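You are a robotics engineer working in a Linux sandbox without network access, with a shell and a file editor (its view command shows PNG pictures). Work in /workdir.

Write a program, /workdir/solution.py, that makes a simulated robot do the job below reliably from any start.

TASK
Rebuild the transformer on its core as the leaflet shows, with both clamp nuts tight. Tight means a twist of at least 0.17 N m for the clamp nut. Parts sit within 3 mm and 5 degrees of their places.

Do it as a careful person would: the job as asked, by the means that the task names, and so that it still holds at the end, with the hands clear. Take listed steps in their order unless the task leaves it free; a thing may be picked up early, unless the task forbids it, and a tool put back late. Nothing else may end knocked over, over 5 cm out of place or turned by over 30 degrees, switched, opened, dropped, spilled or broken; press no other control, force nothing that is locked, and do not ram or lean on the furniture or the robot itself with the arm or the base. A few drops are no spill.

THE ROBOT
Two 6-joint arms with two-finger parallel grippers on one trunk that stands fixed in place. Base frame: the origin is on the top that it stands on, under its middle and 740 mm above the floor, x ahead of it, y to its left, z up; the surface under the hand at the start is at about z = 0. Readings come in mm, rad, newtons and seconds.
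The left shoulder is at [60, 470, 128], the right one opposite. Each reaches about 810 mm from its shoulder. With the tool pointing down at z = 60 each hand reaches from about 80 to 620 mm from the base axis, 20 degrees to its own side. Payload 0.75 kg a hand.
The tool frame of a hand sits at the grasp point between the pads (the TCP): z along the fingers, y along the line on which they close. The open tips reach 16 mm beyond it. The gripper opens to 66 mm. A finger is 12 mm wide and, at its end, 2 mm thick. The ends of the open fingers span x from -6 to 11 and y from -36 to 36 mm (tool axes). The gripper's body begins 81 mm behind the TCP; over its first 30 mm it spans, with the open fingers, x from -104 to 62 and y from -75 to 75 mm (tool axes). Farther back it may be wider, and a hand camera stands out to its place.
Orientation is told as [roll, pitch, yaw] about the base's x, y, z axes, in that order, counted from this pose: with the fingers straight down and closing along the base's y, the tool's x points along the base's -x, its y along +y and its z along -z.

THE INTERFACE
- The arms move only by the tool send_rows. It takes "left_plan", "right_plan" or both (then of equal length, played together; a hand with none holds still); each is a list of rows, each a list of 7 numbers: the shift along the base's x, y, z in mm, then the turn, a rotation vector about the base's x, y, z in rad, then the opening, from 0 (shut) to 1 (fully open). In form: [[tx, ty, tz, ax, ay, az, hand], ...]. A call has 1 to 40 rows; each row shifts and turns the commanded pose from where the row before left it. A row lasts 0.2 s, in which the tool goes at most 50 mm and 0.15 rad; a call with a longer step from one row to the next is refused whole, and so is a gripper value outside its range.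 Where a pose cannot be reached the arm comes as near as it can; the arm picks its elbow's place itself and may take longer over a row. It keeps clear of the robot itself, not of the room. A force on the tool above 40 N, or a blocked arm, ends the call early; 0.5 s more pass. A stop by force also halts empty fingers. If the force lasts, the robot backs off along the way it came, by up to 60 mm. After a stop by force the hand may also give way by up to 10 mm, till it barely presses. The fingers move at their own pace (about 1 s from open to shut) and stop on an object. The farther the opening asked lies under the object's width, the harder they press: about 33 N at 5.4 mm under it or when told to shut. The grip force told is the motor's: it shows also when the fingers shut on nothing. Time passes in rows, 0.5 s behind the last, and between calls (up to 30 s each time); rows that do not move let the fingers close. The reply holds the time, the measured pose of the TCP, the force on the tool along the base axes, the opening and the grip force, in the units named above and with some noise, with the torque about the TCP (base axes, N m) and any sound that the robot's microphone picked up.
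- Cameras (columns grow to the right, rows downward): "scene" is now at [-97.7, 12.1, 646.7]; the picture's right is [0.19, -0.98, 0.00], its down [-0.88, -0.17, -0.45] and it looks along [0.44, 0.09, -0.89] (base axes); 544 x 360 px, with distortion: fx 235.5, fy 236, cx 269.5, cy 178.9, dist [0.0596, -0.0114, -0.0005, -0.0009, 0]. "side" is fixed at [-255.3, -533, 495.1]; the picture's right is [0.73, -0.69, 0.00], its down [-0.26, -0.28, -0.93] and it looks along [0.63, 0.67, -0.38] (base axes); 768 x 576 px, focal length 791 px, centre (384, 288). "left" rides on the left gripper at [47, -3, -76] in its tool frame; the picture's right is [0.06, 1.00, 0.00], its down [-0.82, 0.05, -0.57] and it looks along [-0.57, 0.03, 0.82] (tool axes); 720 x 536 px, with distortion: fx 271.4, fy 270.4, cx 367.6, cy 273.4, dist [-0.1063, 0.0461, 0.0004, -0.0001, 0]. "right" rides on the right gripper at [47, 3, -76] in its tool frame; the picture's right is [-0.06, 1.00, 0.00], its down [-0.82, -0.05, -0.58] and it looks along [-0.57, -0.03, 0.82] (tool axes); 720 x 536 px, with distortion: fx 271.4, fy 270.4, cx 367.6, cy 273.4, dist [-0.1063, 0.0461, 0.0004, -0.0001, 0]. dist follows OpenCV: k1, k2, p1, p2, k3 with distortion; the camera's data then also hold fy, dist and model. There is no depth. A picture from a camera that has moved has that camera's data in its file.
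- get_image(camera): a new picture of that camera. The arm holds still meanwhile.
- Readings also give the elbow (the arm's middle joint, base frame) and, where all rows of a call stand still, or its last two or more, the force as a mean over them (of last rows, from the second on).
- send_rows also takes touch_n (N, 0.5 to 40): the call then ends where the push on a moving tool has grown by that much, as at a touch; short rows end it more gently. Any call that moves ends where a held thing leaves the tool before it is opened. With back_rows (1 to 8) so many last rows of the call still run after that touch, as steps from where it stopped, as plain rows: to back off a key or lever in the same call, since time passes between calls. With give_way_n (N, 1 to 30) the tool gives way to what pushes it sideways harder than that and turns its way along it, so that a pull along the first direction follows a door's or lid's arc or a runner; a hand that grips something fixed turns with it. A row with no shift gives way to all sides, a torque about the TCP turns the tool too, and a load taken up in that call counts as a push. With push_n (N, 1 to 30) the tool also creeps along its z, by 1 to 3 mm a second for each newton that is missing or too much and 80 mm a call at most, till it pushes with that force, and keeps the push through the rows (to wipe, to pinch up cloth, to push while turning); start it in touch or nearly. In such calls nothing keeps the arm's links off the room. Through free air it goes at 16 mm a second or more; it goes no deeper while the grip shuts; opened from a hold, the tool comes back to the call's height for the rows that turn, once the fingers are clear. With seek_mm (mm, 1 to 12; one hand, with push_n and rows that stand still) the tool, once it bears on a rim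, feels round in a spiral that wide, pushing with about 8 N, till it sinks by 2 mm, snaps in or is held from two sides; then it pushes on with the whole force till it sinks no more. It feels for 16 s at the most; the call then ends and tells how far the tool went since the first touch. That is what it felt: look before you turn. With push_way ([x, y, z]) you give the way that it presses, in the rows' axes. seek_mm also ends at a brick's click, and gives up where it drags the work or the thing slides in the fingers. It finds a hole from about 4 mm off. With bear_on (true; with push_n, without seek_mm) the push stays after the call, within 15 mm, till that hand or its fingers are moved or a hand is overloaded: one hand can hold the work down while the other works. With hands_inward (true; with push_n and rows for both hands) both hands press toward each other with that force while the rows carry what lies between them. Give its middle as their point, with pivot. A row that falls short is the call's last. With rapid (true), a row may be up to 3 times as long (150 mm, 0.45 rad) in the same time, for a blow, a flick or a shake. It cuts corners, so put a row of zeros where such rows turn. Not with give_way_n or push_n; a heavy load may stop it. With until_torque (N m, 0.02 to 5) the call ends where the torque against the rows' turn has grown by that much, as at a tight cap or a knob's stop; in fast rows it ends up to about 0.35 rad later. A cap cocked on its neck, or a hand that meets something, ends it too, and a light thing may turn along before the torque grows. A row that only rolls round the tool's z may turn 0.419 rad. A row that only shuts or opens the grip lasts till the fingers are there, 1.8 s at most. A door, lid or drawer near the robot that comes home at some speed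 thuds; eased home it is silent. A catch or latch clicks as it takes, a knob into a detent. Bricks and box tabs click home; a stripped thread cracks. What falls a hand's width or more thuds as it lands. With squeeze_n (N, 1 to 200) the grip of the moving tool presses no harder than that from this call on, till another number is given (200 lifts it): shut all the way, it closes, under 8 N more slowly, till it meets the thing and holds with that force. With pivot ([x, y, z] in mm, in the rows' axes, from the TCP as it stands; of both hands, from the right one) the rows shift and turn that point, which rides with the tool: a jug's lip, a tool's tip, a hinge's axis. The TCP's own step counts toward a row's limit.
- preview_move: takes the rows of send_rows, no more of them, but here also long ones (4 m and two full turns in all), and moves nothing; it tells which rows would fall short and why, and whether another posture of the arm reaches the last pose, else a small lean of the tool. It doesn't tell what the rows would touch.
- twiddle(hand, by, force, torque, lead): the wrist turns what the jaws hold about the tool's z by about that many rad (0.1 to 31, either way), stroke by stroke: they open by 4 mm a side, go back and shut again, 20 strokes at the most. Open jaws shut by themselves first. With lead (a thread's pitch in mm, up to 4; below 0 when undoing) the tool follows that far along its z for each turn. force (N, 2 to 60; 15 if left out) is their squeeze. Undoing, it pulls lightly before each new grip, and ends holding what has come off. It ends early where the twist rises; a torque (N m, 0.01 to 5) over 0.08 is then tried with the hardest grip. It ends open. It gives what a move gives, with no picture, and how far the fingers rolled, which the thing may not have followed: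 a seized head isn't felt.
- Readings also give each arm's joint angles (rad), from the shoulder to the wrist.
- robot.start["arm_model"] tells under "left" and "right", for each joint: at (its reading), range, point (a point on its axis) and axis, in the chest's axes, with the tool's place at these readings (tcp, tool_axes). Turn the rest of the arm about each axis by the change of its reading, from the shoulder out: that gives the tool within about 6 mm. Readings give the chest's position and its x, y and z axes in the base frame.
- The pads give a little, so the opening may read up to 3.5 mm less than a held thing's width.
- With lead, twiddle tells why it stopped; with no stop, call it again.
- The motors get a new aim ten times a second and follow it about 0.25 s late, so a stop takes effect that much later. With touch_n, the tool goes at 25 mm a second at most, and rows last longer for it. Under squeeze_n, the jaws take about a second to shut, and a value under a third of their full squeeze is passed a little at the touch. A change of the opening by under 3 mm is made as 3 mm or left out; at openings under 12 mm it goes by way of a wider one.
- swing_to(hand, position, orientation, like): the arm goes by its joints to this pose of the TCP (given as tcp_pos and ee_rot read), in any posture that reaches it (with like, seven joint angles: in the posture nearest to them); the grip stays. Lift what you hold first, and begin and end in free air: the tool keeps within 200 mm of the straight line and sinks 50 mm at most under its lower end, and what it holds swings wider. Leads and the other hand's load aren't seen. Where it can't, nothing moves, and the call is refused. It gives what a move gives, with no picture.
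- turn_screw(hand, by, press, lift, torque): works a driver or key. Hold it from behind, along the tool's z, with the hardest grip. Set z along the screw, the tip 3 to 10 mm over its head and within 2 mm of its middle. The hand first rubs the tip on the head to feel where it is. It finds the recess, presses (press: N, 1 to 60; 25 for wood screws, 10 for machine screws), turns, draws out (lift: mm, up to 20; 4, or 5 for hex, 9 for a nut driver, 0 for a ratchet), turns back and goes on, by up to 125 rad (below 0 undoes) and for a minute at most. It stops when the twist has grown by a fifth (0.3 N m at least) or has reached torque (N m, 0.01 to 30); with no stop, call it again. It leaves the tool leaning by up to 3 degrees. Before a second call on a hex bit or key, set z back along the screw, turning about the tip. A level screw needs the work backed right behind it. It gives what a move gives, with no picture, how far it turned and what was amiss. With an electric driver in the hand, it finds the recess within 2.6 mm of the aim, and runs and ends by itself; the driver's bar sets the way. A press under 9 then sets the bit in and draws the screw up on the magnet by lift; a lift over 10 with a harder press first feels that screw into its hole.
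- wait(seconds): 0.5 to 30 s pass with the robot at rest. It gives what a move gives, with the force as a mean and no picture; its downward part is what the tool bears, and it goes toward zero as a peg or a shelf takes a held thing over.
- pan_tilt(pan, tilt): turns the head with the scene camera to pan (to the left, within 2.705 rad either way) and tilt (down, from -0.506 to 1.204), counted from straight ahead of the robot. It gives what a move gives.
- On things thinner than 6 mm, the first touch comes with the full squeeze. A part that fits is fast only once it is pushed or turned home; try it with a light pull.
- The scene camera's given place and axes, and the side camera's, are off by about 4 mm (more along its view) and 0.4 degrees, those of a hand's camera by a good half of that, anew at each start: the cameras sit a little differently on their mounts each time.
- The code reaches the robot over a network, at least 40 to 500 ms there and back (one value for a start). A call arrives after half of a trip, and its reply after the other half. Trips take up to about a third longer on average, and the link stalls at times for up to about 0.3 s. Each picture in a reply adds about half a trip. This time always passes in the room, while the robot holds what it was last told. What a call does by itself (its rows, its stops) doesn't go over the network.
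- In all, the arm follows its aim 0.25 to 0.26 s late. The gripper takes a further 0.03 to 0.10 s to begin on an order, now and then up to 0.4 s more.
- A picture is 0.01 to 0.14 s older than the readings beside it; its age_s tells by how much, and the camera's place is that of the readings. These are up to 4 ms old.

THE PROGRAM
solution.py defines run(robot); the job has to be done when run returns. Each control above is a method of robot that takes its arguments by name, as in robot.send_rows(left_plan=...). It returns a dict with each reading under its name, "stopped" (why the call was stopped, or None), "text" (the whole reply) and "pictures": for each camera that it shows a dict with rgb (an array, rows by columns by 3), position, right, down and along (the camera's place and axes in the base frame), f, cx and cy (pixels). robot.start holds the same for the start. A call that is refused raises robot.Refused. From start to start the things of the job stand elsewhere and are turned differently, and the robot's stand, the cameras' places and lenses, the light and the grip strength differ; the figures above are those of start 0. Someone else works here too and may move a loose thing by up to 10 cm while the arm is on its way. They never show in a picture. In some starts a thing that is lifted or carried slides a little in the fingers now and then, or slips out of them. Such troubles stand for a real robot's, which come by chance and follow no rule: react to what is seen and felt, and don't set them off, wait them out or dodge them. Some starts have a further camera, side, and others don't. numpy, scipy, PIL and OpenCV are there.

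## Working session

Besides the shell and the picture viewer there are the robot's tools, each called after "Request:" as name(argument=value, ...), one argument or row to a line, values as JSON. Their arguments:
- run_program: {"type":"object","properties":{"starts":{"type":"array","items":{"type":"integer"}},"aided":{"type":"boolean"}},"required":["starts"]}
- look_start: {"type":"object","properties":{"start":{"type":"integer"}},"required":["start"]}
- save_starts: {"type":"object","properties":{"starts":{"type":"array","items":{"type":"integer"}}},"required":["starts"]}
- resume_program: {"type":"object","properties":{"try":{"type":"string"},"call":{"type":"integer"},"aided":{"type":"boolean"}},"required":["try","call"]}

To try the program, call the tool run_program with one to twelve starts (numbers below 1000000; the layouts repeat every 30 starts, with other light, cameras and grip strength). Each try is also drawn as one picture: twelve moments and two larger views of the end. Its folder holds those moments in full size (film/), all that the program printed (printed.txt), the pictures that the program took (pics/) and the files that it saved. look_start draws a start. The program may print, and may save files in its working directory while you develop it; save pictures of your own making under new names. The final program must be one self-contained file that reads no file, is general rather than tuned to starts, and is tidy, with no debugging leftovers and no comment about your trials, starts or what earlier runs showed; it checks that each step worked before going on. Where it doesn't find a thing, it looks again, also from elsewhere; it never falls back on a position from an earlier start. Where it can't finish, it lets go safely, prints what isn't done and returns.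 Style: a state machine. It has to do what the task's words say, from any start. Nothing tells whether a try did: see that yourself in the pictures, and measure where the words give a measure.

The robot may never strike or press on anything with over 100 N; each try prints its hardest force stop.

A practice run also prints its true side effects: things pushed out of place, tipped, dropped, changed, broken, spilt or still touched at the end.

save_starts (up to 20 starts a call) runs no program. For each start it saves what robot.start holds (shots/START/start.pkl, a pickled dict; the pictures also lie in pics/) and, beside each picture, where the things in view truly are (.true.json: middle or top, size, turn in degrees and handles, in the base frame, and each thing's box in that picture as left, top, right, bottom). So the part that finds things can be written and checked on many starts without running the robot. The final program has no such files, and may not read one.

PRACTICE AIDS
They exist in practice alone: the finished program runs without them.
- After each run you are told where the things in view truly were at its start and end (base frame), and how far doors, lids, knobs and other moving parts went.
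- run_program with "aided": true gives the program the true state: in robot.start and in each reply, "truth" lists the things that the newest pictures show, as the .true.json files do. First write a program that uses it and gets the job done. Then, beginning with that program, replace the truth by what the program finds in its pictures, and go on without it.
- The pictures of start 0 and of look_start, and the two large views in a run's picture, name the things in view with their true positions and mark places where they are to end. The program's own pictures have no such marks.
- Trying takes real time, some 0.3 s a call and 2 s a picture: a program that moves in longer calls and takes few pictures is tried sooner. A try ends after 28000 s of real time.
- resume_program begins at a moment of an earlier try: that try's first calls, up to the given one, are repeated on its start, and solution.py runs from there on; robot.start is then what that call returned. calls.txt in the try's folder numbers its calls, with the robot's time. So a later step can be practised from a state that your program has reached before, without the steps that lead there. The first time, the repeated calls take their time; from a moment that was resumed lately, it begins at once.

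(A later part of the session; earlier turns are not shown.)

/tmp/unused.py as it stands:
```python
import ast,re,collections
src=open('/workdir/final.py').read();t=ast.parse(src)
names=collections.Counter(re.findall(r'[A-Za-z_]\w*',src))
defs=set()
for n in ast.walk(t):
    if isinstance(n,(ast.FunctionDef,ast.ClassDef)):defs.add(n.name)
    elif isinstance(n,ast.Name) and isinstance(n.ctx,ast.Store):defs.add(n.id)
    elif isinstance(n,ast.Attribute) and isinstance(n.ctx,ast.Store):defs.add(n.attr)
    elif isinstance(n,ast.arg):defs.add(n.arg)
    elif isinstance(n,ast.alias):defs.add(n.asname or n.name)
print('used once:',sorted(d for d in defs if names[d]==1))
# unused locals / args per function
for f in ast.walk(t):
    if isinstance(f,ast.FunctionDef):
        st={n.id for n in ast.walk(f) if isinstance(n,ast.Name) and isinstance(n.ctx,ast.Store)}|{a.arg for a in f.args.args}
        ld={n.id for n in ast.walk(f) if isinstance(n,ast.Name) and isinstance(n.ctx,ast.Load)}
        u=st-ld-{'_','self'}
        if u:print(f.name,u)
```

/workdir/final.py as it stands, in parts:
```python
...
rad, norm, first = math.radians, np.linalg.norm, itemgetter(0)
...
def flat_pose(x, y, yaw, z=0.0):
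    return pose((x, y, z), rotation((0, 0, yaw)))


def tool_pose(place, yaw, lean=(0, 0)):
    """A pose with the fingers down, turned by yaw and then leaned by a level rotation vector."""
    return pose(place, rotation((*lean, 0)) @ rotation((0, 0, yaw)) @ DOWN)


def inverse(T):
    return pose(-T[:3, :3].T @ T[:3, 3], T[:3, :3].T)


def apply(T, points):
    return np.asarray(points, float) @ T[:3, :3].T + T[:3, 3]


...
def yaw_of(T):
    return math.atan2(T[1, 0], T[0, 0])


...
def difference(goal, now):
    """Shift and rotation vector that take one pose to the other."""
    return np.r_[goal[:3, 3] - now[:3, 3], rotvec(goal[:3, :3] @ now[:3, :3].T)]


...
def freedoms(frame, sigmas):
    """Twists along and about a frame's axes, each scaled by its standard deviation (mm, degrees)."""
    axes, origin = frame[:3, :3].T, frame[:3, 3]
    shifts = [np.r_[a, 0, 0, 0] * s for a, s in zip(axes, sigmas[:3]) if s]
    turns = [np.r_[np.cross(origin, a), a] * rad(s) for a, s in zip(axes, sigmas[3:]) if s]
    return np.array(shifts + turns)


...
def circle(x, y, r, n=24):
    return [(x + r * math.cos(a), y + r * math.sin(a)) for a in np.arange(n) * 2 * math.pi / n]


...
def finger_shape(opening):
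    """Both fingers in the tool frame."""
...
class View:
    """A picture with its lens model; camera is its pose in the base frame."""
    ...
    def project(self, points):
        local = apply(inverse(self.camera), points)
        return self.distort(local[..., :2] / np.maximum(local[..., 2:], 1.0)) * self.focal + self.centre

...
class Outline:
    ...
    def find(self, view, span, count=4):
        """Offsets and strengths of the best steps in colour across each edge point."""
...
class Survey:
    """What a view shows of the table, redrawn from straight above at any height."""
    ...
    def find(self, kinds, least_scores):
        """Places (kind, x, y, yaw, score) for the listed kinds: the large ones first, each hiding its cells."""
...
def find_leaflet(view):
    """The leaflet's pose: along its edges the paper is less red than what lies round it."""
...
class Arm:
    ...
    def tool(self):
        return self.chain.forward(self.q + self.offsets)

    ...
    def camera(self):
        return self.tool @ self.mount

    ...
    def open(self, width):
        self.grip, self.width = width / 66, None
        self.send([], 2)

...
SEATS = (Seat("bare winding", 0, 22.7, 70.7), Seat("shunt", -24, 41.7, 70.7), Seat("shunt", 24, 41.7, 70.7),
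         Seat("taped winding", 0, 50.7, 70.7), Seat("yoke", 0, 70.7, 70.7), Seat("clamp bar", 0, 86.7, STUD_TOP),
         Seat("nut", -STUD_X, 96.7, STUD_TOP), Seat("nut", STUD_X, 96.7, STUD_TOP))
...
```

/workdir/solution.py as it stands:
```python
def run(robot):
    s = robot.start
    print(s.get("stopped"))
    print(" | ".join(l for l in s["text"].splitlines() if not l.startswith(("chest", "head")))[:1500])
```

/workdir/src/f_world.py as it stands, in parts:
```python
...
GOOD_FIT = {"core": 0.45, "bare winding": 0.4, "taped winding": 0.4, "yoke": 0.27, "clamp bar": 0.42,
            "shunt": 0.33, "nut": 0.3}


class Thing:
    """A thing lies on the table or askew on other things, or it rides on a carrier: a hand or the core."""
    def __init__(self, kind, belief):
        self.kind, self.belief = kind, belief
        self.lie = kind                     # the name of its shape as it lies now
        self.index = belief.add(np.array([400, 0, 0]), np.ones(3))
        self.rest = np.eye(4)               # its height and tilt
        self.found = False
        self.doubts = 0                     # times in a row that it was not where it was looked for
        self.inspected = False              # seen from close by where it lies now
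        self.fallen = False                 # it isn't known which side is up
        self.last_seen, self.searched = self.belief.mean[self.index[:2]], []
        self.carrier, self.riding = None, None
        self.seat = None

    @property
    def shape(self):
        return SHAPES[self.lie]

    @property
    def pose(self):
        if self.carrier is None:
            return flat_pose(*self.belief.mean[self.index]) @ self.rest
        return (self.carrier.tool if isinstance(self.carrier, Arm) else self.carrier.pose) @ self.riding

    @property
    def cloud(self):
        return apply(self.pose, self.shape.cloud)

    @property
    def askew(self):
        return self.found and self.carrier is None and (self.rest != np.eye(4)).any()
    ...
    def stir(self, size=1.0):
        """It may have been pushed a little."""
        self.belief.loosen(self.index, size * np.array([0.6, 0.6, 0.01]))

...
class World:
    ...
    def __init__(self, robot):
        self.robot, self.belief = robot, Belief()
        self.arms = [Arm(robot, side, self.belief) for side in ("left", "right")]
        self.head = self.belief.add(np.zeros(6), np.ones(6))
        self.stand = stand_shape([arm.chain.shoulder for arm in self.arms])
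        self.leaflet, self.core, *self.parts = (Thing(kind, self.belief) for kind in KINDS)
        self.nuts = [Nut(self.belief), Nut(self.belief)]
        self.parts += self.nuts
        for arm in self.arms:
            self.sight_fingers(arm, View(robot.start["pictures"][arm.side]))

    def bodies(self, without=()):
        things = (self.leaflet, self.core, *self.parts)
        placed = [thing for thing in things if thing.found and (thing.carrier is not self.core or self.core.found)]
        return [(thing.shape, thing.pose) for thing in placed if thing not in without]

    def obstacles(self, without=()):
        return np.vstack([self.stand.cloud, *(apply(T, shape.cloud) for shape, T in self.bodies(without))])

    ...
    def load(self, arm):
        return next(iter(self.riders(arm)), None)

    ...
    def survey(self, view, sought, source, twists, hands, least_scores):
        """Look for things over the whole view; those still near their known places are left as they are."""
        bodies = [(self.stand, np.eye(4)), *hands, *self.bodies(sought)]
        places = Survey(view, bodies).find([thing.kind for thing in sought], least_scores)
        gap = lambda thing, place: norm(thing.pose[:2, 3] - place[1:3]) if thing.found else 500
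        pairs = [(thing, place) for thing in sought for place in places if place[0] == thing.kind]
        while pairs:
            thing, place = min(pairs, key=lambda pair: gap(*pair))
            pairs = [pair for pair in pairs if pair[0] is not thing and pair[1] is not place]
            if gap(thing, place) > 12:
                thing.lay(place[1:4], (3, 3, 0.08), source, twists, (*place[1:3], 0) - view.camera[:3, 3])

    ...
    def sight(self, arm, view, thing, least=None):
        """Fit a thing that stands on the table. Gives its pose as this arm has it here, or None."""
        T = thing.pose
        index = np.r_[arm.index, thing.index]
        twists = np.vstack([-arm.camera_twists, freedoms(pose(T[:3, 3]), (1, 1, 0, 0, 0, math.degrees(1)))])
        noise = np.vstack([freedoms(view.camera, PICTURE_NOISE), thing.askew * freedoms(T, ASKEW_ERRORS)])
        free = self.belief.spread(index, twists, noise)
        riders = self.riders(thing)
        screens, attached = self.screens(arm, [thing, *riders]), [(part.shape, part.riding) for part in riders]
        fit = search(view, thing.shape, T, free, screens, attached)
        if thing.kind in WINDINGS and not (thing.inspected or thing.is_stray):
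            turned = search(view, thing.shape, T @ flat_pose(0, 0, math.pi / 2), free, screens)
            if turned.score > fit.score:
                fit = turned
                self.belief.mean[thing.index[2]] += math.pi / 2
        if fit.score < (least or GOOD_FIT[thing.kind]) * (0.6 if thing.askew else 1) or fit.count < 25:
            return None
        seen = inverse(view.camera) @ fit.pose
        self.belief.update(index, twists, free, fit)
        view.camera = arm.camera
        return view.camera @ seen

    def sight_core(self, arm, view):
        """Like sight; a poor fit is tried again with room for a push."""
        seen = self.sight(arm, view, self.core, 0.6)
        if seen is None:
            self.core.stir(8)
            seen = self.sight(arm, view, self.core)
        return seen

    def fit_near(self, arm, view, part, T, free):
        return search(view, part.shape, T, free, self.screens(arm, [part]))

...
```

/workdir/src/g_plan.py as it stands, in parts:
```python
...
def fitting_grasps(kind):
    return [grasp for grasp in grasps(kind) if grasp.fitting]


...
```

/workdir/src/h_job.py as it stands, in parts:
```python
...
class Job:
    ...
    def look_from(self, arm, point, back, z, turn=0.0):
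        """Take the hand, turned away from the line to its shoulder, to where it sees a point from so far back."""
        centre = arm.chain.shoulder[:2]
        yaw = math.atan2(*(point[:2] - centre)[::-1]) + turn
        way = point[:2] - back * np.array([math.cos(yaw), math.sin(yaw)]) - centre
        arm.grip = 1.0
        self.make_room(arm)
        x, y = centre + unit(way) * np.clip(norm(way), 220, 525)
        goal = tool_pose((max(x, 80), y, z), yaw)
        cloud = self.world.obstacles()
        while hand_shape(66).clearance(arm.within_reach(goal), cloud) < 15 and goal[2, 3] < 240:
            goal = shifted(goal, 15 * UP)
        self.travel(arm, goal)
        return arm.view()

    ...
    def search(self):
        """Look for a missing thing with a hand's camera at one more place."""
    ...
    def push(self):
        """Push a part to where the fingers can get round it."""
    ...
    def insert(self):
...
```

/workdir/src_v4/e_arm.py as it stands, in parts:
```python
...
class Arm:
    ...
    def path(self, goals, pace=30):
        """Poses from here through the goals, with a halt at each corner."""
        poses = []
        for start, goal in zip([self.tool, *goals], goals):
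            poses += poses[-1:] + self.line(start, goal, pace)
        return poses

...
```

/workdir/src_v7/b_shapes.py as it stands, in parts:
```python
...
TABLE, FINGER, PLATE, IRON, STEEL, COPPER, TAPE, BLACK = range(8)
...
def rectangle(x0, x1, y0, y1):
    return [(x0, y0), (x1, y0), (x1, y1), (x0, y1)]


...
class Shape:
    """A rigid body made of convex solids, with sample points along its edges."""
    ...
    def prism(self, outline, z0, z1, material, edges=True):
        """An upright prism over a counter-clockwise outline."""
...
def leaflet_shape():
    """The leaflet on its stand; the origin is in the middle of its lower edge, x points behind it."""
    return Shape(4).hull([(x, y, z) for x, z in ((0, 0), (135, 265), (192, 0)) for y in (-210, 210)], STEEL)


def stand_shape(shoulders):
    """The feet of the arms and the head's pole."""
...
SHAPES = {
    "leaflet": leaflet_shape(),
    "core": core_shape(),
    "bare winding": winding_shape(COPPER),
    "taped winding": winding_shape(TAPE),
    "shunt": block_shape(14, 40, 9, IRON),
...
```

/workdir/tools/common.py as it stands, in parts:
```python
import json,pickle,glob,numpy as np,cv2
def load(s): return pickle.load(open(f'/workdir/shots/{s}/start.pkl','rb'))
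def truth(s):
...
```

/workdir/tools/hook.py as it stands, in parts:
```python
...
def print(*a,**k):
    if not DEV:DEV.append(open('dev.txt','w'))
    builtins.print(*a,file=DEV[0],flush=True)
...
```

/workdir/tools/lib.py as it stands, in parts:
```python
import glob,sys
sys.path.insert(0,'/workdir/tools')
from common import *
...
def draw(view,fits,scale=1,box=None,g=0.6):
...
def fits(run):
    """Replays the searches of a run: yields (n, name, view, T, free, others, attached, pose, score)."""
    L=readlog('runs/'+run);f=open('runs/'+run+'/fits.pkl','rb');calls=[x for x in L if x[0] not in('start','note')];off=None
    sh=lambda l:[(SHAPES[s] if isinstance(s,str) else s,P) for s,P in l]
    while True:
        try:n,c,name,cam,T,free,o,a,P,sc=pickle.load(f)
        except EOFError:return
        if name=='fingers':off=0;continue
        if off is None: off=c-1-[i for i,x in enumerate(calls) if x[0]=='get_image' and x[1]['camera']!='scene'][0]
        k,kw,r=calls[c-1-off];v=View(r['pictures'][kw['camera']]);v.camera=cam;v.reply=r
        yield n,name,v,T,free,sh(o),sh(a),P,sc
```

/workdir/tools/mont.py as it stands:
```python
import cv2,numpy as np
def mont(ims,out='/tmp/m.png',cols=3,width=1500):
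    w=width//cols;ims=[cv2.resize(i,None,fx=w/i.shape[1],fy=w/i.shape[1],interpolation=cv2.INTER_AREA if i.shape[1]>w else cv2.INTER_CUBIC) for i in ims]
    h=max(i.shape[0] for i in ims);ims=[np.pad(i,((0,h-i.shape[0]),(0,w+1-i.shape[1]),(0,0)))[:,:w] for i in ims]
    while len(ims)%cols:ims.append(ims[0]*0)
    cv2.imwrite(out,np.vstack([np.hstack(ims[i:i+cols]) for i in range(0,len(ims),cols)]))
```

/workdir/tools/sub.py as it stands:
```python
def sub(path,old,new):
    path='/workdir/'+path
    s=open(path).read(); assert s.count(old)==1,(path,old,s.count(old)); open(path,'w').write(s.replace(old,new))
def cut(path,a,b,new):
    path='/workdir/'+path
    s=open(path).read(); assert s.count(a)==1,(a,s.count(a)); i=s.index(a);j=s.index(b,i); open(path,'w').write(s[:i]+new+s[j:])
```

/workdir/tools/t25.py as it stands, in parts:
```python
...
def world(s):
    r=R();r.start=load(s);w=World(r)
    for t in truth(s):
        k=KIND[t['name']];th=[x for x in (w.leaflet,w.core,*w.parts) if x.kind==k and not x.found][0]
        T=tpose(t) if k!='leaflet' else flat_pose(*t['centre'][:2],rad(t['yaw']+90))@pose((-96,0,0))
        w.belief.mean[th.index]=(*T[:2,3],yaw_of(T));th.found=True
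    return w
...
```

Request:
resume_program(
  try="051_start96",
  call=579,
)

```text
start 96: the program ran to its end; ended at 909 s after 0 calls; force stops 2, the hardest at 53 N; side effects: none; picture: runs/053_start96/film.png
truly, at the start (base frame, mm): transformer core middle [214.0, 305.0, 53.0], turned -61.0 degrees; bare winding middle [94.0, 158.0, 10.0], turned 177.0 degrees; taped winding middle [340.0, -61.0, 10.0], turned 146.0 degrees; iron yoke middle [222.0, -42.0, 8.0], turned 14.0 degrees; clamp bar middle [321.0, -232.0, 5.0], turned -31.0 degrees; small iron shunt middle [185.0, -247.0, 5.0], turned -179.0 degrees; small iron shunt middle [110.0, -26.0, 5.0], turned -118.0 degrees; clamp nut middle [71.0, -116.0, 7.0], turned 129.0 degrees; clamp nut middle [326.0, 99.0, 7.0], turned -65.0 degrees; leaflet middle [516.0, 81.0, 133.0], turned -90.0 degrees
truly, at the end (base frame, mm): transformer core middle [314.0, 259.0, 53.0], turned -88.0 degrees; bare winding middle [314.0, 260.0, 33.0], turned 92.0 degrees; taped winding middle [314.0, 260.0, 61.0], turned 91.0 degrees; iron yoke middle [313.0, 258.0, 79.0], turned -89.0 degrees; clamp bar middle [314.0, 260.0, 92.0], turned -89.0 degrees; small iron shunt middle [315.0, 236.0, 47.0], turned 91.0 degrees; small iron shunt middle [314.0, 283.0, 47.0], turned -88.0 degrees; clamp nut middle [312.0, 327.0, 110.0], turned 171.0 degrees; clamp nut middle [316.0, 191.0, 104.0], turned 20.0 degrees; leaflet middle [516.0, 81.0, 133.0], turned -90.0 degrees
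stopped in row 3 (right hand): the force on the tool passed its limit at 53 N (the readings are from after the stop); the commanded pose is now the measured one
t: 909.3 | left_tcp_pos: [338.3, 451.4, 230.7] | left_ee_rot: [0.012, -0.046, -0.04] | left_force: [2.5, 0.3, 1.4] | left_wrist_torque: [-0.05, 0.2, 0.04] | left_opening: 0.0 | left_finger_force: 22.3 | left_joint angles: [0.077, -0.293, 0.0, 1.871, -0.014, 1.52, 0.037] | left_elbow: [30.1, 472.0, 432.0] | right_tcp_pos: [584.3, -428.4, 166.8] | right_ee_rot: [0.026, 0.011, -2.256] | right_force: [6.6, 1.1, 2.9] | right_wrist_torque: [-0.15, -0.08, -0.1] | right_opening: 65.9 | right_finger_force: 0.0 | right_joint angles: [0.084, 0.614, 0.0, 0.864, -0.01, 1.635, 2.337] | right_elbow: [281.1, -451.9, 338.9] | right joints allow a turn about the tool's z of: [0.698, -5.236] | stops so far: 2, the hardest at 53 N | stopped in row 3 (right hand): the force on the tool passed its limit at 53 N (the readings are from after the stop); the commanded pose is now the measured one
```

```bash
cd /workdir && cp final.py solution.py && sed -n 1,213p src/c_fit.py | grep -v '^\s*$' | sed -n 8,200p | head -190
```

```text
        self.rgb = cv2.GaussianBlur(np.asarray(picture["rgb"], np.float32), (0, 0), 0.6)
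        self.focal = np.array([picture["f"], picture.get("fy", picture["f"])])
        self.centre = np.array([picture["cx"], picture["cy"]]) + PIXEL_ORIGIN
        self.dist = np.array(picture.get("dist", np.zeros(5)), float)
        u, _, v = np.linalg.svd(np.array([picture["right"], picture["down"], picture["along"]]).T)
        self.camera = pose(picture["position"], u @ v)
        self.size = np.array(self.rgb.shape[1::-1])
        self.distances = None
    def distort(self, xy):
        k1, k2, p1, p2, k3 = self.dist
        x, y = xy[..., 0], xy[..., 1]
        r2 = np.minimum(x * x + y * y, 4.0)
        g = 1 + r2 * (k1 + r2 * (k2 + r2 * k3))
        return np.stack([x * g + 2 * p1 * x * y + p2 * (r2 + 2 * x * x),
                         y * g + p1 * (r2 + 2 * y * y) + 2 * p2 * x * y], -1)
    def project(self, points):
        local = apply(inverse(self.camera), points)
        return self.distort(local[..., :2] / np.maximum(local[..., 2:], 1.0)) * self.focal + self.centre
    def rays(self, pixels):
        seen = (np.asarray(pixels, float) - self.centre) / self.focal
        xy = seen.copy()
        for _ in range(12):
            xy += 0.9 * (seen - self.distort(xy))
        return unit(np.concatenate([xy, np.ones_like(xy[..., :1])], -1)) @ self.camera[:3, :3].T
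    def inside(self, pixels, margin=4):
        return ((pixels > margin) & (pixels < self.size - 1 - margin)).all(-1)
    def colours(self, pixels):
        """Colours at a two-dimensional array of pixel places."""
        return cv2.remap(self.rgb, pixels.astype(np.float32), None, cv2.INTER_LINEAR,
                         borderMode=cv2.BORDER_REPLICATE)
class Outline:
    """The edges of a posed shape that a view should show, given the other bodies round it."""
    def __init__(self, view, shape, T, others=()):
        eye = view.camera[:3, 3]
        edges = shape.edges
        sight = edges[:, :3] - apply(inverse(T), eye)
        front1, front2 = ((edges[:, k:k + 3] * sight).sum(1) < 0 for k in (6, 9))
        mark = edges[:, 12] > 0
        rounded = ((edges[:, 6:9] * edges[:, 9:12]).sum(1) > 0.8) & ~mark
        edges = edges[np.where(rounded, front1 != front2, front1 | front2)]
        points = apply(T, edges[:, :3])
        pixels = view.project(points)
        along = view.project(points + 0.5 * edges[:, 3:6] @ T[:3, :3].T) - pixels
        scale = view.focal[0] / norm(points - eye, axis=1)
        keep = view.inside(pixels) & (norm(along, axis=1) > 0.1 * scale)
        spread = 2 * shape.spacing * norm(along[keep], axis=1)
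        edges, points, pixels, along = edges[keep], points[keep], pixels[keep], unit(along[keep])
        across = np.c_[-along[:, 1], along[:, 0]]
        bodies = [(shape, T), *others]
        distance = norm(points - eye, axis=1)
        keep = cast(bodies, eye, unit(points - eye))[0] > distance - 1.5
        (d1, m1, n1), (d2, m2, n2) = (cast(bodies, eye, view.rays(pixels + s * across)) for s in (-0.8, 0.8))
        far1, far2 = np.minimum(d1, 1e4), np.minimum(d2, 1e4)
        keep &= (m1 != m2) | ((n1 * n2).sum(1) < 0.7) | (abs(far1 - far2) > 8) | (edges[:, 12] > 0)
        keep &= (np.minimum(d1, d2) > distance - 8) & (m1 != FINGER) & (m2 != FINGER)
        self.local, self.pixels = edges[keep, :3], pixels[keep]
        self.along, self.across = along[keep], across[keep]
        self.sides = np.c_[m1, m2][keep]
        self.mark = edges[keep, 12] > 0
        # sign tells which way the brightness (channel 0) or the redness (channel 1) must step, if known.
        before, after = self.sides.T
        self.channel = (REDNESS[before] != REDNESS[after]).astype(int)
        brightening = DARK[before] * (after == TABLE) - DARK[after] * (before == TABLE)
        self.sign = np.where(self.channel, np.sign(REDNESS[after] - REDNESS[before]), brightening)
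        # Crowded points count less, and so do lower edges, which contact shadows blur.
        self.worth = np.minimum(1, spread[keep] / 2) * np.where(edges[keep, 11] < -0.5, 0.4, 1)
    def __len__(self):
        return len(self.local)
    def find(self, view, span, count=4):
        """Offsets and strengths of the best steps in colour across each edge point."""
        offsets = np.arange(-span - 1, span + 1.1, 0.5)
        line = self.pixels[:, None] + offsets[:, None] * self.across[:, None]
        profile = sum(view.colours(line + s * self.along[:, None]) for s in (-1.5, 0, 1.5)) / 3
        step = profile[:, 2:] - profile[:, :-2]
        size = norm(step, axis=2)
        logs = np.log(profile + 15) @ CHANNELS.T
        way = np.take_along_axis(logs[:, 2:] - logs[:, :-2], self.channel[:, None, None], 2)[..., 0]
        way *= self.sign[:, None]
        before, middle, after = size[:, :-2], size[:, 1:-1], size[:, 2:]
        peaks = np.where((middle > before) & (middle >= after), middle, 0)
        place = offsets[2:-2] + 0.25 * (before - after) / np.minimum(before - 2 * middle + after, -1e-6)
        contrast = peaks / (norm(profile[:, 2:-2], axis=2) + 30)
        contrast = np.where(self.sign[:, None] != 0, np.maximum(way[:, 1:-1], 0) * (peaks > 0), contrast)
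        best = np.argsort(-contrast, axis=1)[:, :count]
        contrast = np.take_along_axis(contrast, best, 1)
        typical = np.where(self.sign != 0, 0.08, 0.03)[:, None]
        strength = contrast ** 2 / (contrast ** 2 + typical ** 2)
        return np.take_along_axis(place, best, 1), strength
class Fit:
    """A shape's pose fitted to a view. The pose moves by the twists in free, each with a unit prior."""
    def __init__(self, view, shape, T, free, others=(), attached=(), start=None, spans=(8, 4, 2.5)):
        self.amounts = np.zeros(len(free)) if start is None else np.array(start, float)
        self.score, self.count = 0.0, 0
        self.information = np.eye(len(free))
        for span in spans:
            self.pose = screw(self.amounts @ free) @ T
            self.outline = Outline(view, shape, self.pose, [*others, *((s, self.pose @ P) for s, P in attached)])
            if len(self.outline) < 12:
                self.score = 0.0
                return
            self.settle(view, free, span)
        self.pose = screw(self.amounts @ free) @ T
    def settle(self, view, free, span):
        """Match edge points softly to the steps found, tightening the match as the pose converges."""
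        outline = self.outline
        place, strength = outline.find(view, span)
        points = apply(self.pose, outline.local)
        moved = points + 1e-2 * (free[:, None, :3] + np.cross(free[:, None, 3:], points))
        J = ((view.project(moved) - outline.pixels) * outline.across).sum(2).T / 1e-2
        change = np.zeros(len(free))
        for sigma in np.geomspace(span / 2, max(0.6, span / 6), 8):
            error = place - (J @ change)[:, None]
            weight = strength * np.exp(-0.5 * (error / sigma) ** 2)
            weight *= outline.worth[:, None] / (weight.sum(1, keepdims=True) + 0.15)
            trust = EDGE_TRUST / sigma ** 2
            self.information = trust * (J.T * weight.sum(1)) @ J + np.eye(len(free))
            change += np.linalg.solve(self.information,
                                      trust * J.T @ (weight * error).sum(1) - self.amounts - change)
        self.amounts = self.amounts + change
        error = place - (J @ change)[:, None]
        self.support = (strength * np.exp(-0.5 * (error / 0.8) ** 2)).max(1)
        self.score, self.count = float(np.average(self.support, weights=outline.worth)), outline.worth.sum()
def edge_distances(view, wanted=True):
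    """For each channel and 16 directions, each pixel's distance to the nearest step up in that direction."""
    logs = np.log(cv2.GaussianBlur(view.rgb, (0, 0), 0.9) + 15) @ CHANNELS.T.astype(np.float32)
    maps = []
    for image, threshold in zip(cv2.split(logs), (130, 250)):
        dx, dy = (np.int16(cv2.Sobel(image, cv2.CV_32F, *d) * 1000) for d in ((1, 0), (0, 1)))
        edges = (cv2.Canny(dx, dy, threshold / 2, threshold, L2gradient=True) > 0) & wanted
        angle = np.arctan2(dy, dx)
        maps.append([cv2.distanceTransform(np.uint8(~(edges & (abs(wrap(angle - k * math.pi / 8)) < 0.33))),
                                           cv2.DIST_L2, 3) for k in range(16)])
    return np.array(maps)
def search(view, shape, T, free, others=(), attached=(), tries=3):
    """The best Fit over the whole prior: a swarm of poses is annealed, and its best few are refined."""
    outline = Outline(view, shape, T, [*others, *((s, T @ P) for s, P in attached)])
    if len(outline) < 12:
        return Fit(view, shape, T, free, others, attached)
    if view.distances is None:
        view.distances = edge_distances(view)
    random = np.random.default_rng(len(outline))
    weight = np.where(outline.sign != 0, 1.0, 0.3) * outline.worth
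    chosen = random.choice(len(outline), min(len(outline), 140), replace=False, p=weight / weight.sum())
    points, sign, channel = apply(T, outline.local[chosen]), outline.sign[chosen], outline.channel[chosen]
    ahead = view.rays(outline.pixels[chosen] + outline.along[chosen])
    ahead = view.camera[:3, 3] + ahead * norm(points - view.camera[:3, 3], axis=1, keepdims=True)
    def rate(swarm, blur):
        twists = swarm @ free
        v, w = twists[:, :3], twists[:, 3:]
        turn = Rotation.from_rotvec(w).as_matrix().transpose(0, 2, 1)
        shift = (v + np.cross(w, v) / 2 + np.cross(w, np.cross(w, v)) / 6)[:, None]
        pixels = view.project(points @ turn + shift)
        along = view.project(ahead @ turn + shift) - pixels
        way = np.rint(np.arctan2(along[..., 0], -along[..., 1]) * 8 / math.pi).astype(int)
        u, r = np.clip(np.rint(pixels), 0, view.size - 1).astype(int).transpose(2, 0, 1)
        distance = np.minimum(np.where(sign >= 0, view.distances[channel, way % 16, r, u], 99),
                              np.where(sign <= 0, view.distances[channel, (way + 8) % 16, r, u], 99))
        match = np.where(view.inside(pixels), 1 / (1 + (distance / blur) ** 2), 0.25)
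        return np.average(match, 1, weight[chosen]) - 0.003 * (swarm ** 2).sum(1)
    moved = points + 1e-2 * (free[:, None, :3] + np.cross(free[:, None, 3:], points))
    J = (view.project(moved) - view.project(points)).reshape(len(free), -1) / 1e-2
    metric = J @ J.T / len(points)
    swarm = random.normal(size=(3000, len(free))) * 1.2
    swarm[0] = 0
    for blur in (6, 4, 3, 2, 1.5):
        parents = swarm[np.argsort(-rate(swarm, blur))[:40]]
        spread = np.linalg.cholesky(np.linalg.inv(metric / (0.5 * blur) ** 2 + 4 * np.eye(len(free))))
        swarm = np.vstack([parents, np.repeat(parents, 15, 0) + random.normal(size=(600, len(free))) @ spread.T])
    starts = []
    for a in swarm[np.argsort(-rate(swarm, 1.5))[:200]]:
        if len(starts) < tries and all((a - b) @ metric @ (a - b) > 9 for b in starts):
            starts.append(a)
    fits = [Fit(view, shape, T, free, others, attached, a, spans=(5, 3, 2.5)) for a in starts]
    merit = lambda fit: fit.score - 0.002 * fit.amounts @ fit.amounts
    if shape.repeat is not None:            # a stripe may have been taken for the edge
        best = max(fits, key=merit)
        step = np.linalg.solve(metric + np.eye(len(free)), J @ (
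            view.project(points + best.pose[:3, :3] @ shape.repeat) - view.project(points)).ravel() / len(points))
        fits += [Fit(view, shape, T, free, others, attached, best.amounts + side * step, (3, 2.5)) for side in (1, -1)]
    return max(fits, key=merit)
```

```bash
cd /workdir && cat > tools/t85.py <<'EOF'
import sys;sys.path.insert(0,'/workdir/tools')
from lib import *
import pickle,cv2
ims=[]
for s in (25,17,6,4,8,20,12,28,5):
    d=pickle.load(open(f'shots/{s}/start.pkl','rb'));v=View(d['pictures']['scene']);T=find_leaflet(v)
    im=np.ascontiguousarray(np.uint8(d['pictures']['scene']['rgb'])[...,::-1])
    for y in range(-700,701,50):
        p=v.project(apply(T,(200,y,0)));cv2.circle(im,tuple(int(a) for a in p),2,(0,0,255),-1)
    for x in range(0,800,50):
        for y in (590,-590):
            p=v.project(np.array((x,y,0.)));cv2.circle(im,tuple(int(a) for a in p),2,(255,0,0),-1)
    cv2.putText(im,'%d x%.0f yaw%.0f'%(s,T[0,3],np.degrees(yaw_of(T))),(5,215),0,.6,(0,255,255),2)
    ims.append(cv2.resize(im[:230],(480,203)))
cv2.imwrite('view/walls.png',np.vstack([np.hstack(ims[k:k+3]) for k in (0,3,6)]))
EOF
python tools/t85.py
```

```text
(no output)
```

View /workdir/view/walls.png

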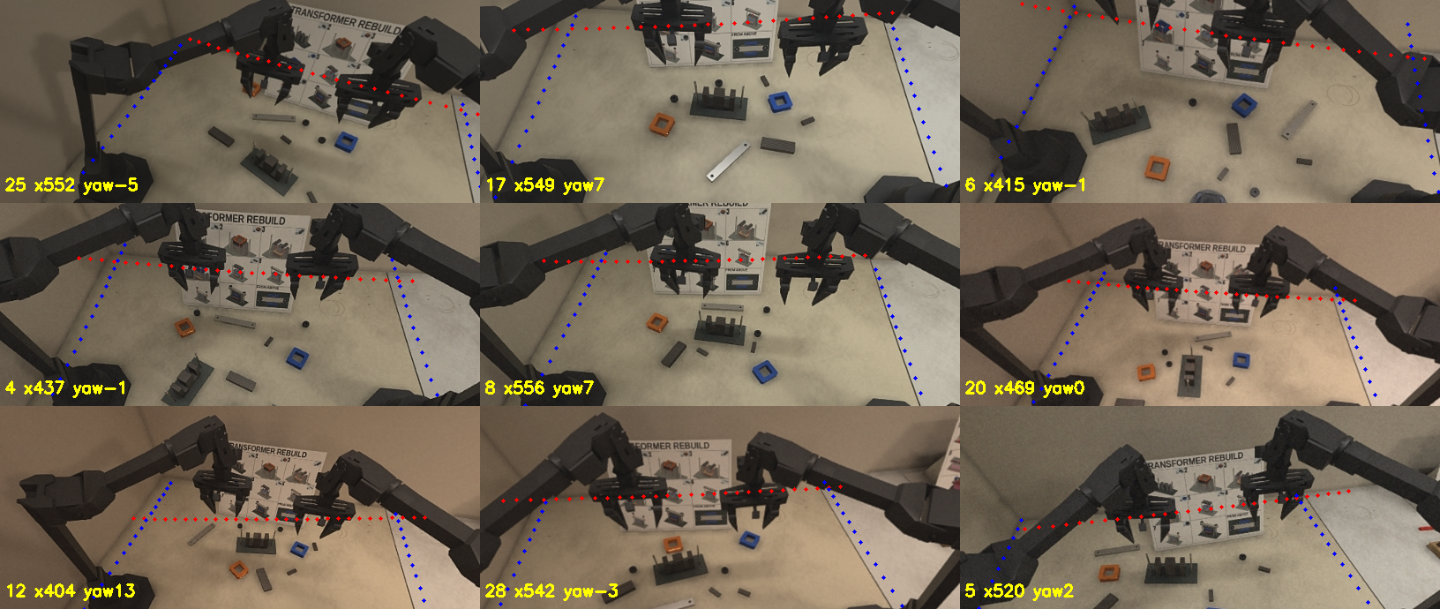

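```bash
cd /workdir && cat > tools/t86.py <<'EOF'
import sys;sys.path.insert(0,'/workdir/tools')
from lib import *
import json,cv2
def pic(n):
    d=json.load(open(f'runs/051_start96/pics/{n}.json'));d['rgb']=cv2.imread(f'runs/051_start96/pics/{n}.png')[...,::-1];return View(d)
r,dn,al=np.array([0.06,1,0]),np.array([-.82,.05,-.57]),np.array([-.57,.03,.82]);u,_,v=np.linalg.svd(np.array([r,dn,al]).T);M=pose((47,-3,-76),u@v)
ims=[]
for n,core,k,held in (('376_left',(322,255,-83),5,'clamp bar'),('402_left',(322,255,-83),5,'clamp bar'),('404_left',(322,255,-83),5,'clamp bar'),('610_left',(314,259,-88),7,'nut'),('613_left',(314,259,-88),7,'nut'),('623_left',(314,259,-88),7,'nut')):
    v=pic(n);tool=v.camera@inverse(M);T=flat_pose(core[0],core[1],rad(core[2]))
    att=[(SHAPES[s.kind],pose((s.x,0,s.z))) for s in SEATS[:min(k,6)]]
    scr=[(finger_shape(23),tool),(SHAPES[held],tool@inverse(fitting_grasps(held)[0].pose))]
    f=search(v,SHAPES['core'],T,freedoms(T,(10,10,5,1.5,1.5,4)),scr,att,tries=6)
    print(n,'score %.2f count %.0f'%(f.score,f.count),len(f.outline),difference(f.pose,T).round(2));ims.append(cv2.resize(draw(v,[f]),(480,357)))
cv2.imwrite('view/c96.png',np.vstack([np.hstack(ims[:3]),np.hstack(ims[3:])]))
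EOF
python tools/t86.py; cat runs/04[89]*/dev.txt runs/047*/dev.txt | grep -a " core s" | awk '{s=substr($4,2);n=substr($5,2); b=(n<25?"a<25":n<40?"b<40":n<60?"c<60":n<100?"d<100":"e"); c[b]++; if(s<0.45)f[b]++; if(s<0.6)g[b]++} END{for(k in c)print k,c[k],"<0.6:",g[k]+0,"<0.45:",f[k]+0}' | sort
```

```text
376_left score 0.74 count 82 82 [16.4  -4.4  -0.79 -0.   -0.    0.02]
402_left score 0.69 count 116 116 [ 1.648e+01 -4.340e+00  0.000e+00 -1.000e-02 -1.000e-02  2.000e-02]
404_left score 0.71 count 106 106 [ 1.581e+01 -3.580e+00 -8.000e-02 -1.000e-02 -0.000e+00  2.000e-02]
610_left score 0.49 count 262 409 [ 6.33 -9.21  1.76  0.   -0.01 -0.08]
613_left score 0.50 count 234 327 [ 5.7  -9.43 -0.03  0.01 -0.04 -0.08]
623_left score 0.46 count 225 307 [ 5.49 -6.52 -1.25  0.   -0.06 -0.08]
a<25 257 <0.6: 11 <0.45: 7
b<40 346 <0.6: 16 <0.45: 0
c<60 304 <0.6: 9 <0.45: 0
e 230 <0.6: 6 <0.45: 0
```

View /workdir/view/c96.png

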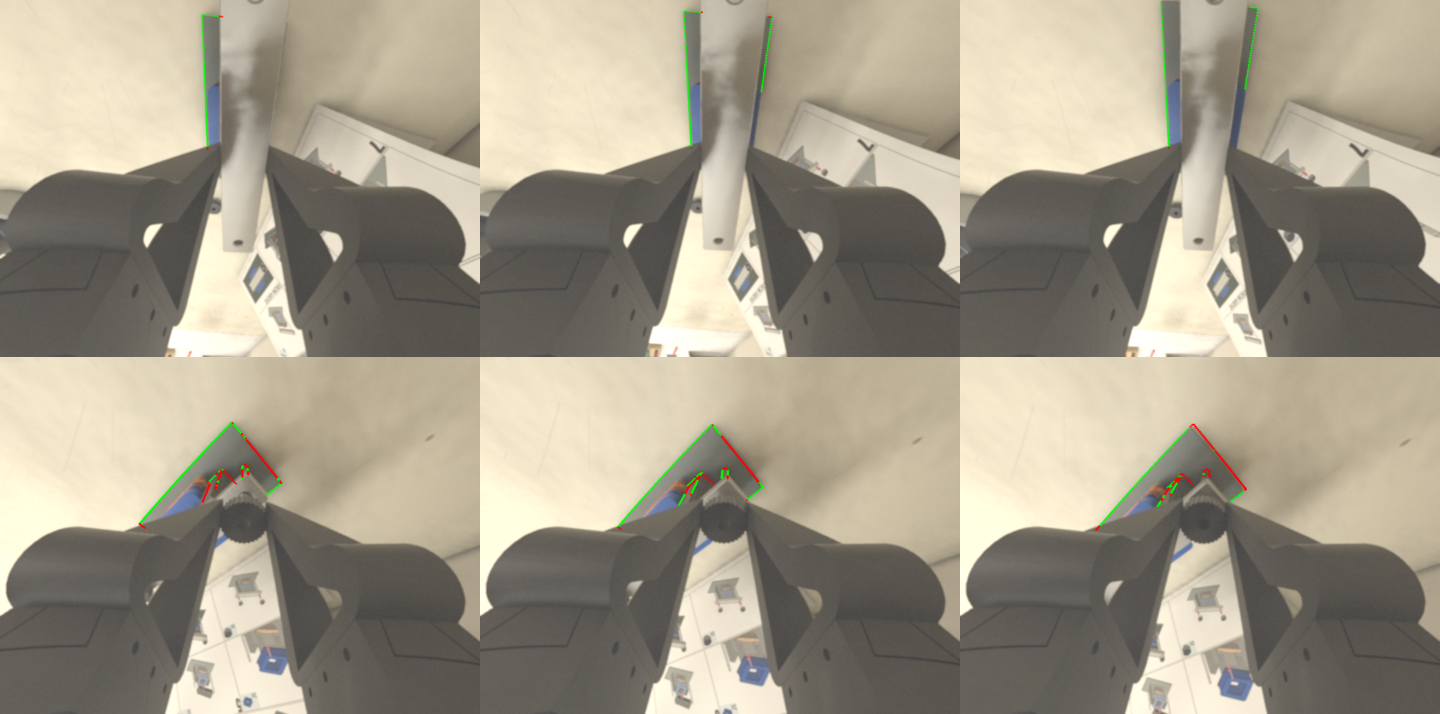

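```bash
cd /workdir/runs/051_start89 && python - <<'EOF'
import json,glob,numpy as np,cv2
calls=[l.split() for l in open('calls.txt')]
imgs=[c for c in calls if c[-1]=='get_image']
fs=sorted(f for f in glob.glob('pics/*.json') if not f.startswith('pics/000'))
out=[]
for k,(c,f) in enumerate(zip(imgs,fs)):
    if 'scene' in f and k>0:
        print(imgs[k-1][:2],fs[k-1],np.round(json.load(open(fs[k-1]))['position']))
        out.append(cv2.resize(cv2.imread(fs[k-1][:-4]+'png'),(480,357)))
cv2.imwrite('/workdir/view/s89.png',np.hstack(out))
EOF
```

```text
['48', '95.1'] pics/061_left.json [304.  32. 222.]
['884', '1306.6'] pics/813_left.json [395.  52. 210.]
```

View /workdir/view/s89.png

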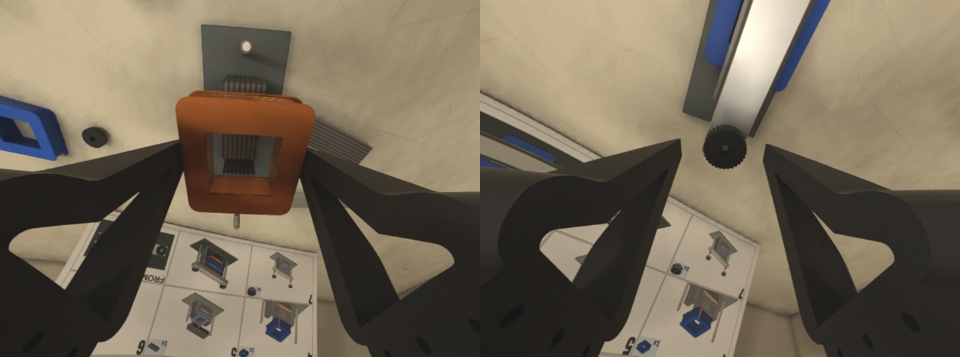

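```bash
cd /workdir && cp -r src src_v8 && cat > /tmp/fix.py <<'EOF'
import sys; sys.path.insert(0,'/workdir/tools')
from sub import sub, cut
sub('src/b_shapes.py','''    "leaflet": leaflet_shape(),
''','''    "leaflet": leaflet_shape(),
    "wall": Shape(10).prism(rectangle(0, 5, -700, 700), 0, 400, PLATE, edges=False),
''')
sub('src/f_world.py','''            "shunt": 0.33, "nut": 0.3}
''','''            "shunt": 0.33, "nut": 0.3}
SHADED_FIT = 0.35                           # what a core gives whose edges lie in deep shadow
WALL_GAP = 215                              # from the leaflet's lower edge to the wall behind it
''')
sub('src/f_world.py','''        self.inspected = False              # seen from close by where it lies now
''','''        self.score = 0.0                    # of its last fit
        self.inspected = False              # seen from close by where it lies now
''')
sub('src/f_world.py','''        self.parts += self.nuts
''','''        self.parts += self.nuts
        self.shaded = False
''')
sub('src/f_world.py','''    def bodies(self, without=()):
''','''    @property
    def wall_x(self):
        return self.leaflet.pose[0, 3] + WALL_GAP

    def room(self):
        return [(self.stand, np.eye(4)), (SHAPES["wall"], pose((self.wall_x, 0, 0)))]

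    def bodies(self, without=()):
''')
sub('src/f_world.py','''np.vstack([self.stand.cloud, *(apply(T, shape.cloud) for shape, T in self.bodies(without))])''','''np.vstack([apply(T, shape.cloud) for shape, T in self.room() + self.bodies(without)])''')
sub('src/f_world.py','''bodies = [(self.stand, np.eye(4)), *hands, *self.bodies(sought)]''','''bodies = [*self.room(), *hands, *self.bodies(sought)]''')
sub('src/f_world.py','''        if fit.score < (least or GOOD_FIT[thing.kind]) * (0.6''','''        thing.score = fit.score
        if fit.score < (least or GOOD_FIT[thing.kind]) * (0.6''')
cut('src/f_world.py','''        """Like sight; a poor fit''','''    def fit_near''','''        """Like sight; a poor fit is tried again with room for a push. Once shadows have spoilt one, less will do."""
        seen = self.sight(arm, view, self.core, 0.6)
        if seen is None:
            self.core.stir(8)
            seen = self.sight(arm, view, self.core, SHADED_FIT if self.shaded else None)
            self.shaded |= SHADED_FIT < self.core.score < 0.55
        if seen is not None:
            self.core.doubts = 0
        return seen

''')
sub('src/h_job.py','''        goal = tool_pose((max(x, 80), y, z), yaw)
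''','''        goal = tool_pose((np.clip(x, 80, self.world.wall_x - 125), np.clip(y, -470, 470), z), yaw)
''')
EOF
python /tmp/fix.py && tools/build.sh && cat > tools/t87.py <<'EOF'
"""Head survey for a missing nut on the picture that gave the false find, with and without the wall."""
import sys;sys.path.insert(0,'/workdir/tools')
from lib import *
import json,cv2,pickle
n='627_scene';d=json.load(open(f'runs/051_start96/pics/{n}.json'));d['rgb']=cv2.imread(f'runs/051_start96/pics/{n}.png')[...,::-1];v=View(d)
L=find_leaflet(v);print('leaflet',L[:2,3].round(),np.degrees(yaw_of(L)).round())
C=flat_pose(314,259,rad(-88))
B=[(stand_shape([(60,470,128),(60,-470,128)]),np.eye(4)),(SHAPES['leaflet'],L),(SHAPES['core'],C),*[(SHAPES[s.kind],C@pose((s.x,0,s.z))) for s in SEATS[:7]]]
for extra in ([],[(SHAPES['wall'],pose((L[0,3]+WALL_GAP,0,0)))]):
    print(len(extra),[(f[0],round(f[1]),round(f[2]),round(float(f[4]),2)) for f in Survey(v,B+extra).find(['nut','nut','shunt'],(.3,)*4)])
print(len(SHAPES['wall'].cloud))
EOF
python tools/t87.py; sed -n 1,12p tools/t78.py | cut -c1-200
```

```text
  2329  14371 116777 final.py
leaflet [415.  77.] -1.0
0 [('shunt', 638, -200, 0.64), ('nut', 628, -472, 0.59), ('nut', 628, 445, 0.51)]
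1 [('shunt', 328, 158, 0.59), ('nut', 395, 470, 0.46), ('nut', -20, -62, 0.46)]
2797
"""Monte Carlo of displaced and fallen parts, on paper."""
from t77 import *
import lib,collections
mode,seed,N=sys.argv[1],int(sys.argv[2]),int(sys.argv[3])
def make(seed):
    rng=np.random.default_rng(seed);s=int(rng.integers(30));w=world(s);P=Planner(w);n=int(rng.integers(8))
    for k in range(30):
        seats=[x for x in SEATS if all(p.seat!=x for p in w.parts)]
        if len(seats)==8-n and (n or rng.random()<.5 or P.misfit(w.core,[w.core.pose])[0]<=MOST_MISFIT):break
        t=P.choose(seats,[])
        if t.seat:t.thing.carrier=w.core;t.thing.seat=t.seat;t.thing.riding=flat_pose(t.seat.x,0,0,t.seat.z)
        else:put(t.thing,t.target)
```

```bash
cd /workdir && (timeout 550 python tools/t78.py move 7000 100 > /tmp/m.txt 2>&1 & timeout 550 python tools/t78.py fall 8000 60 > /tmp/f.txt 2>&1; wait); tail -n 6 /tmp/m.txt /tmp/f.txt | cut -c1-300; python /tmp/unused.py; cp final.py solution.py
```

```text
==> /tmp/m.txt <==
7036 s7 n0 bare winding [368. 188.   0.] tilt 0 near core rel [137.  18.] 45 True (SLIDE core L/0 1.4 by 32) seat ba L/0 0.2 1s
7062 s18 n0 bare winding [458. 222.   0.] tilt 0 near nut rel [-176.   72.] -82 True (SLIDE core L/0 0.5 by 32) seat ba L/0 0.0 0s
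7085 s12 n0 bare winding [306. 108.   0.] tilt 0 near core rel [-87. -98.] 142 True (SLIDE core L/0 4.9 by 73) seat ba L/0 0.4 5s
bad 0 of 100

==> /tmp/f.txt <==
8040 s28 n0 bare winding [222.  89.  10.] tilt 1 near clamp bar rel [ -42. -140.] -164 True (bare winding L/1 5.1) (SLIDE core L/0 0.7 by 35) seat ba L/0 0.0 0s
8055 s16 n2 shunt [577. -89.   0.] tilt 0 near leaflet rel [  -6. -361.] -160 False NONE 2s
bad 1 of 60
used once: ['__len__', 'align', 'calibrate', 'carry', 'check', 'finish', 'identify', 'insert', 'recover', 'review', 'run_nut', 'set_down', 'slide', 'tighten', 'verify']
```

```bash
cd /workdir && sed 's/^import lib,collections/import lib,collections;lib.WALL_GAP=5000/' tools/t78.py > tools/t78b.py && python tools/t78b.py fall 8055 1 | cut -c1-200; rm tools/t78b.py; cmp solution.py final.py && echo same
```

```text
8055 s16 n2 shunt [577. -89.   0.] tilt 0 near leaflet rel [  -6. -361.] -160 False NONE 2s
bad 1 of 1
same
```

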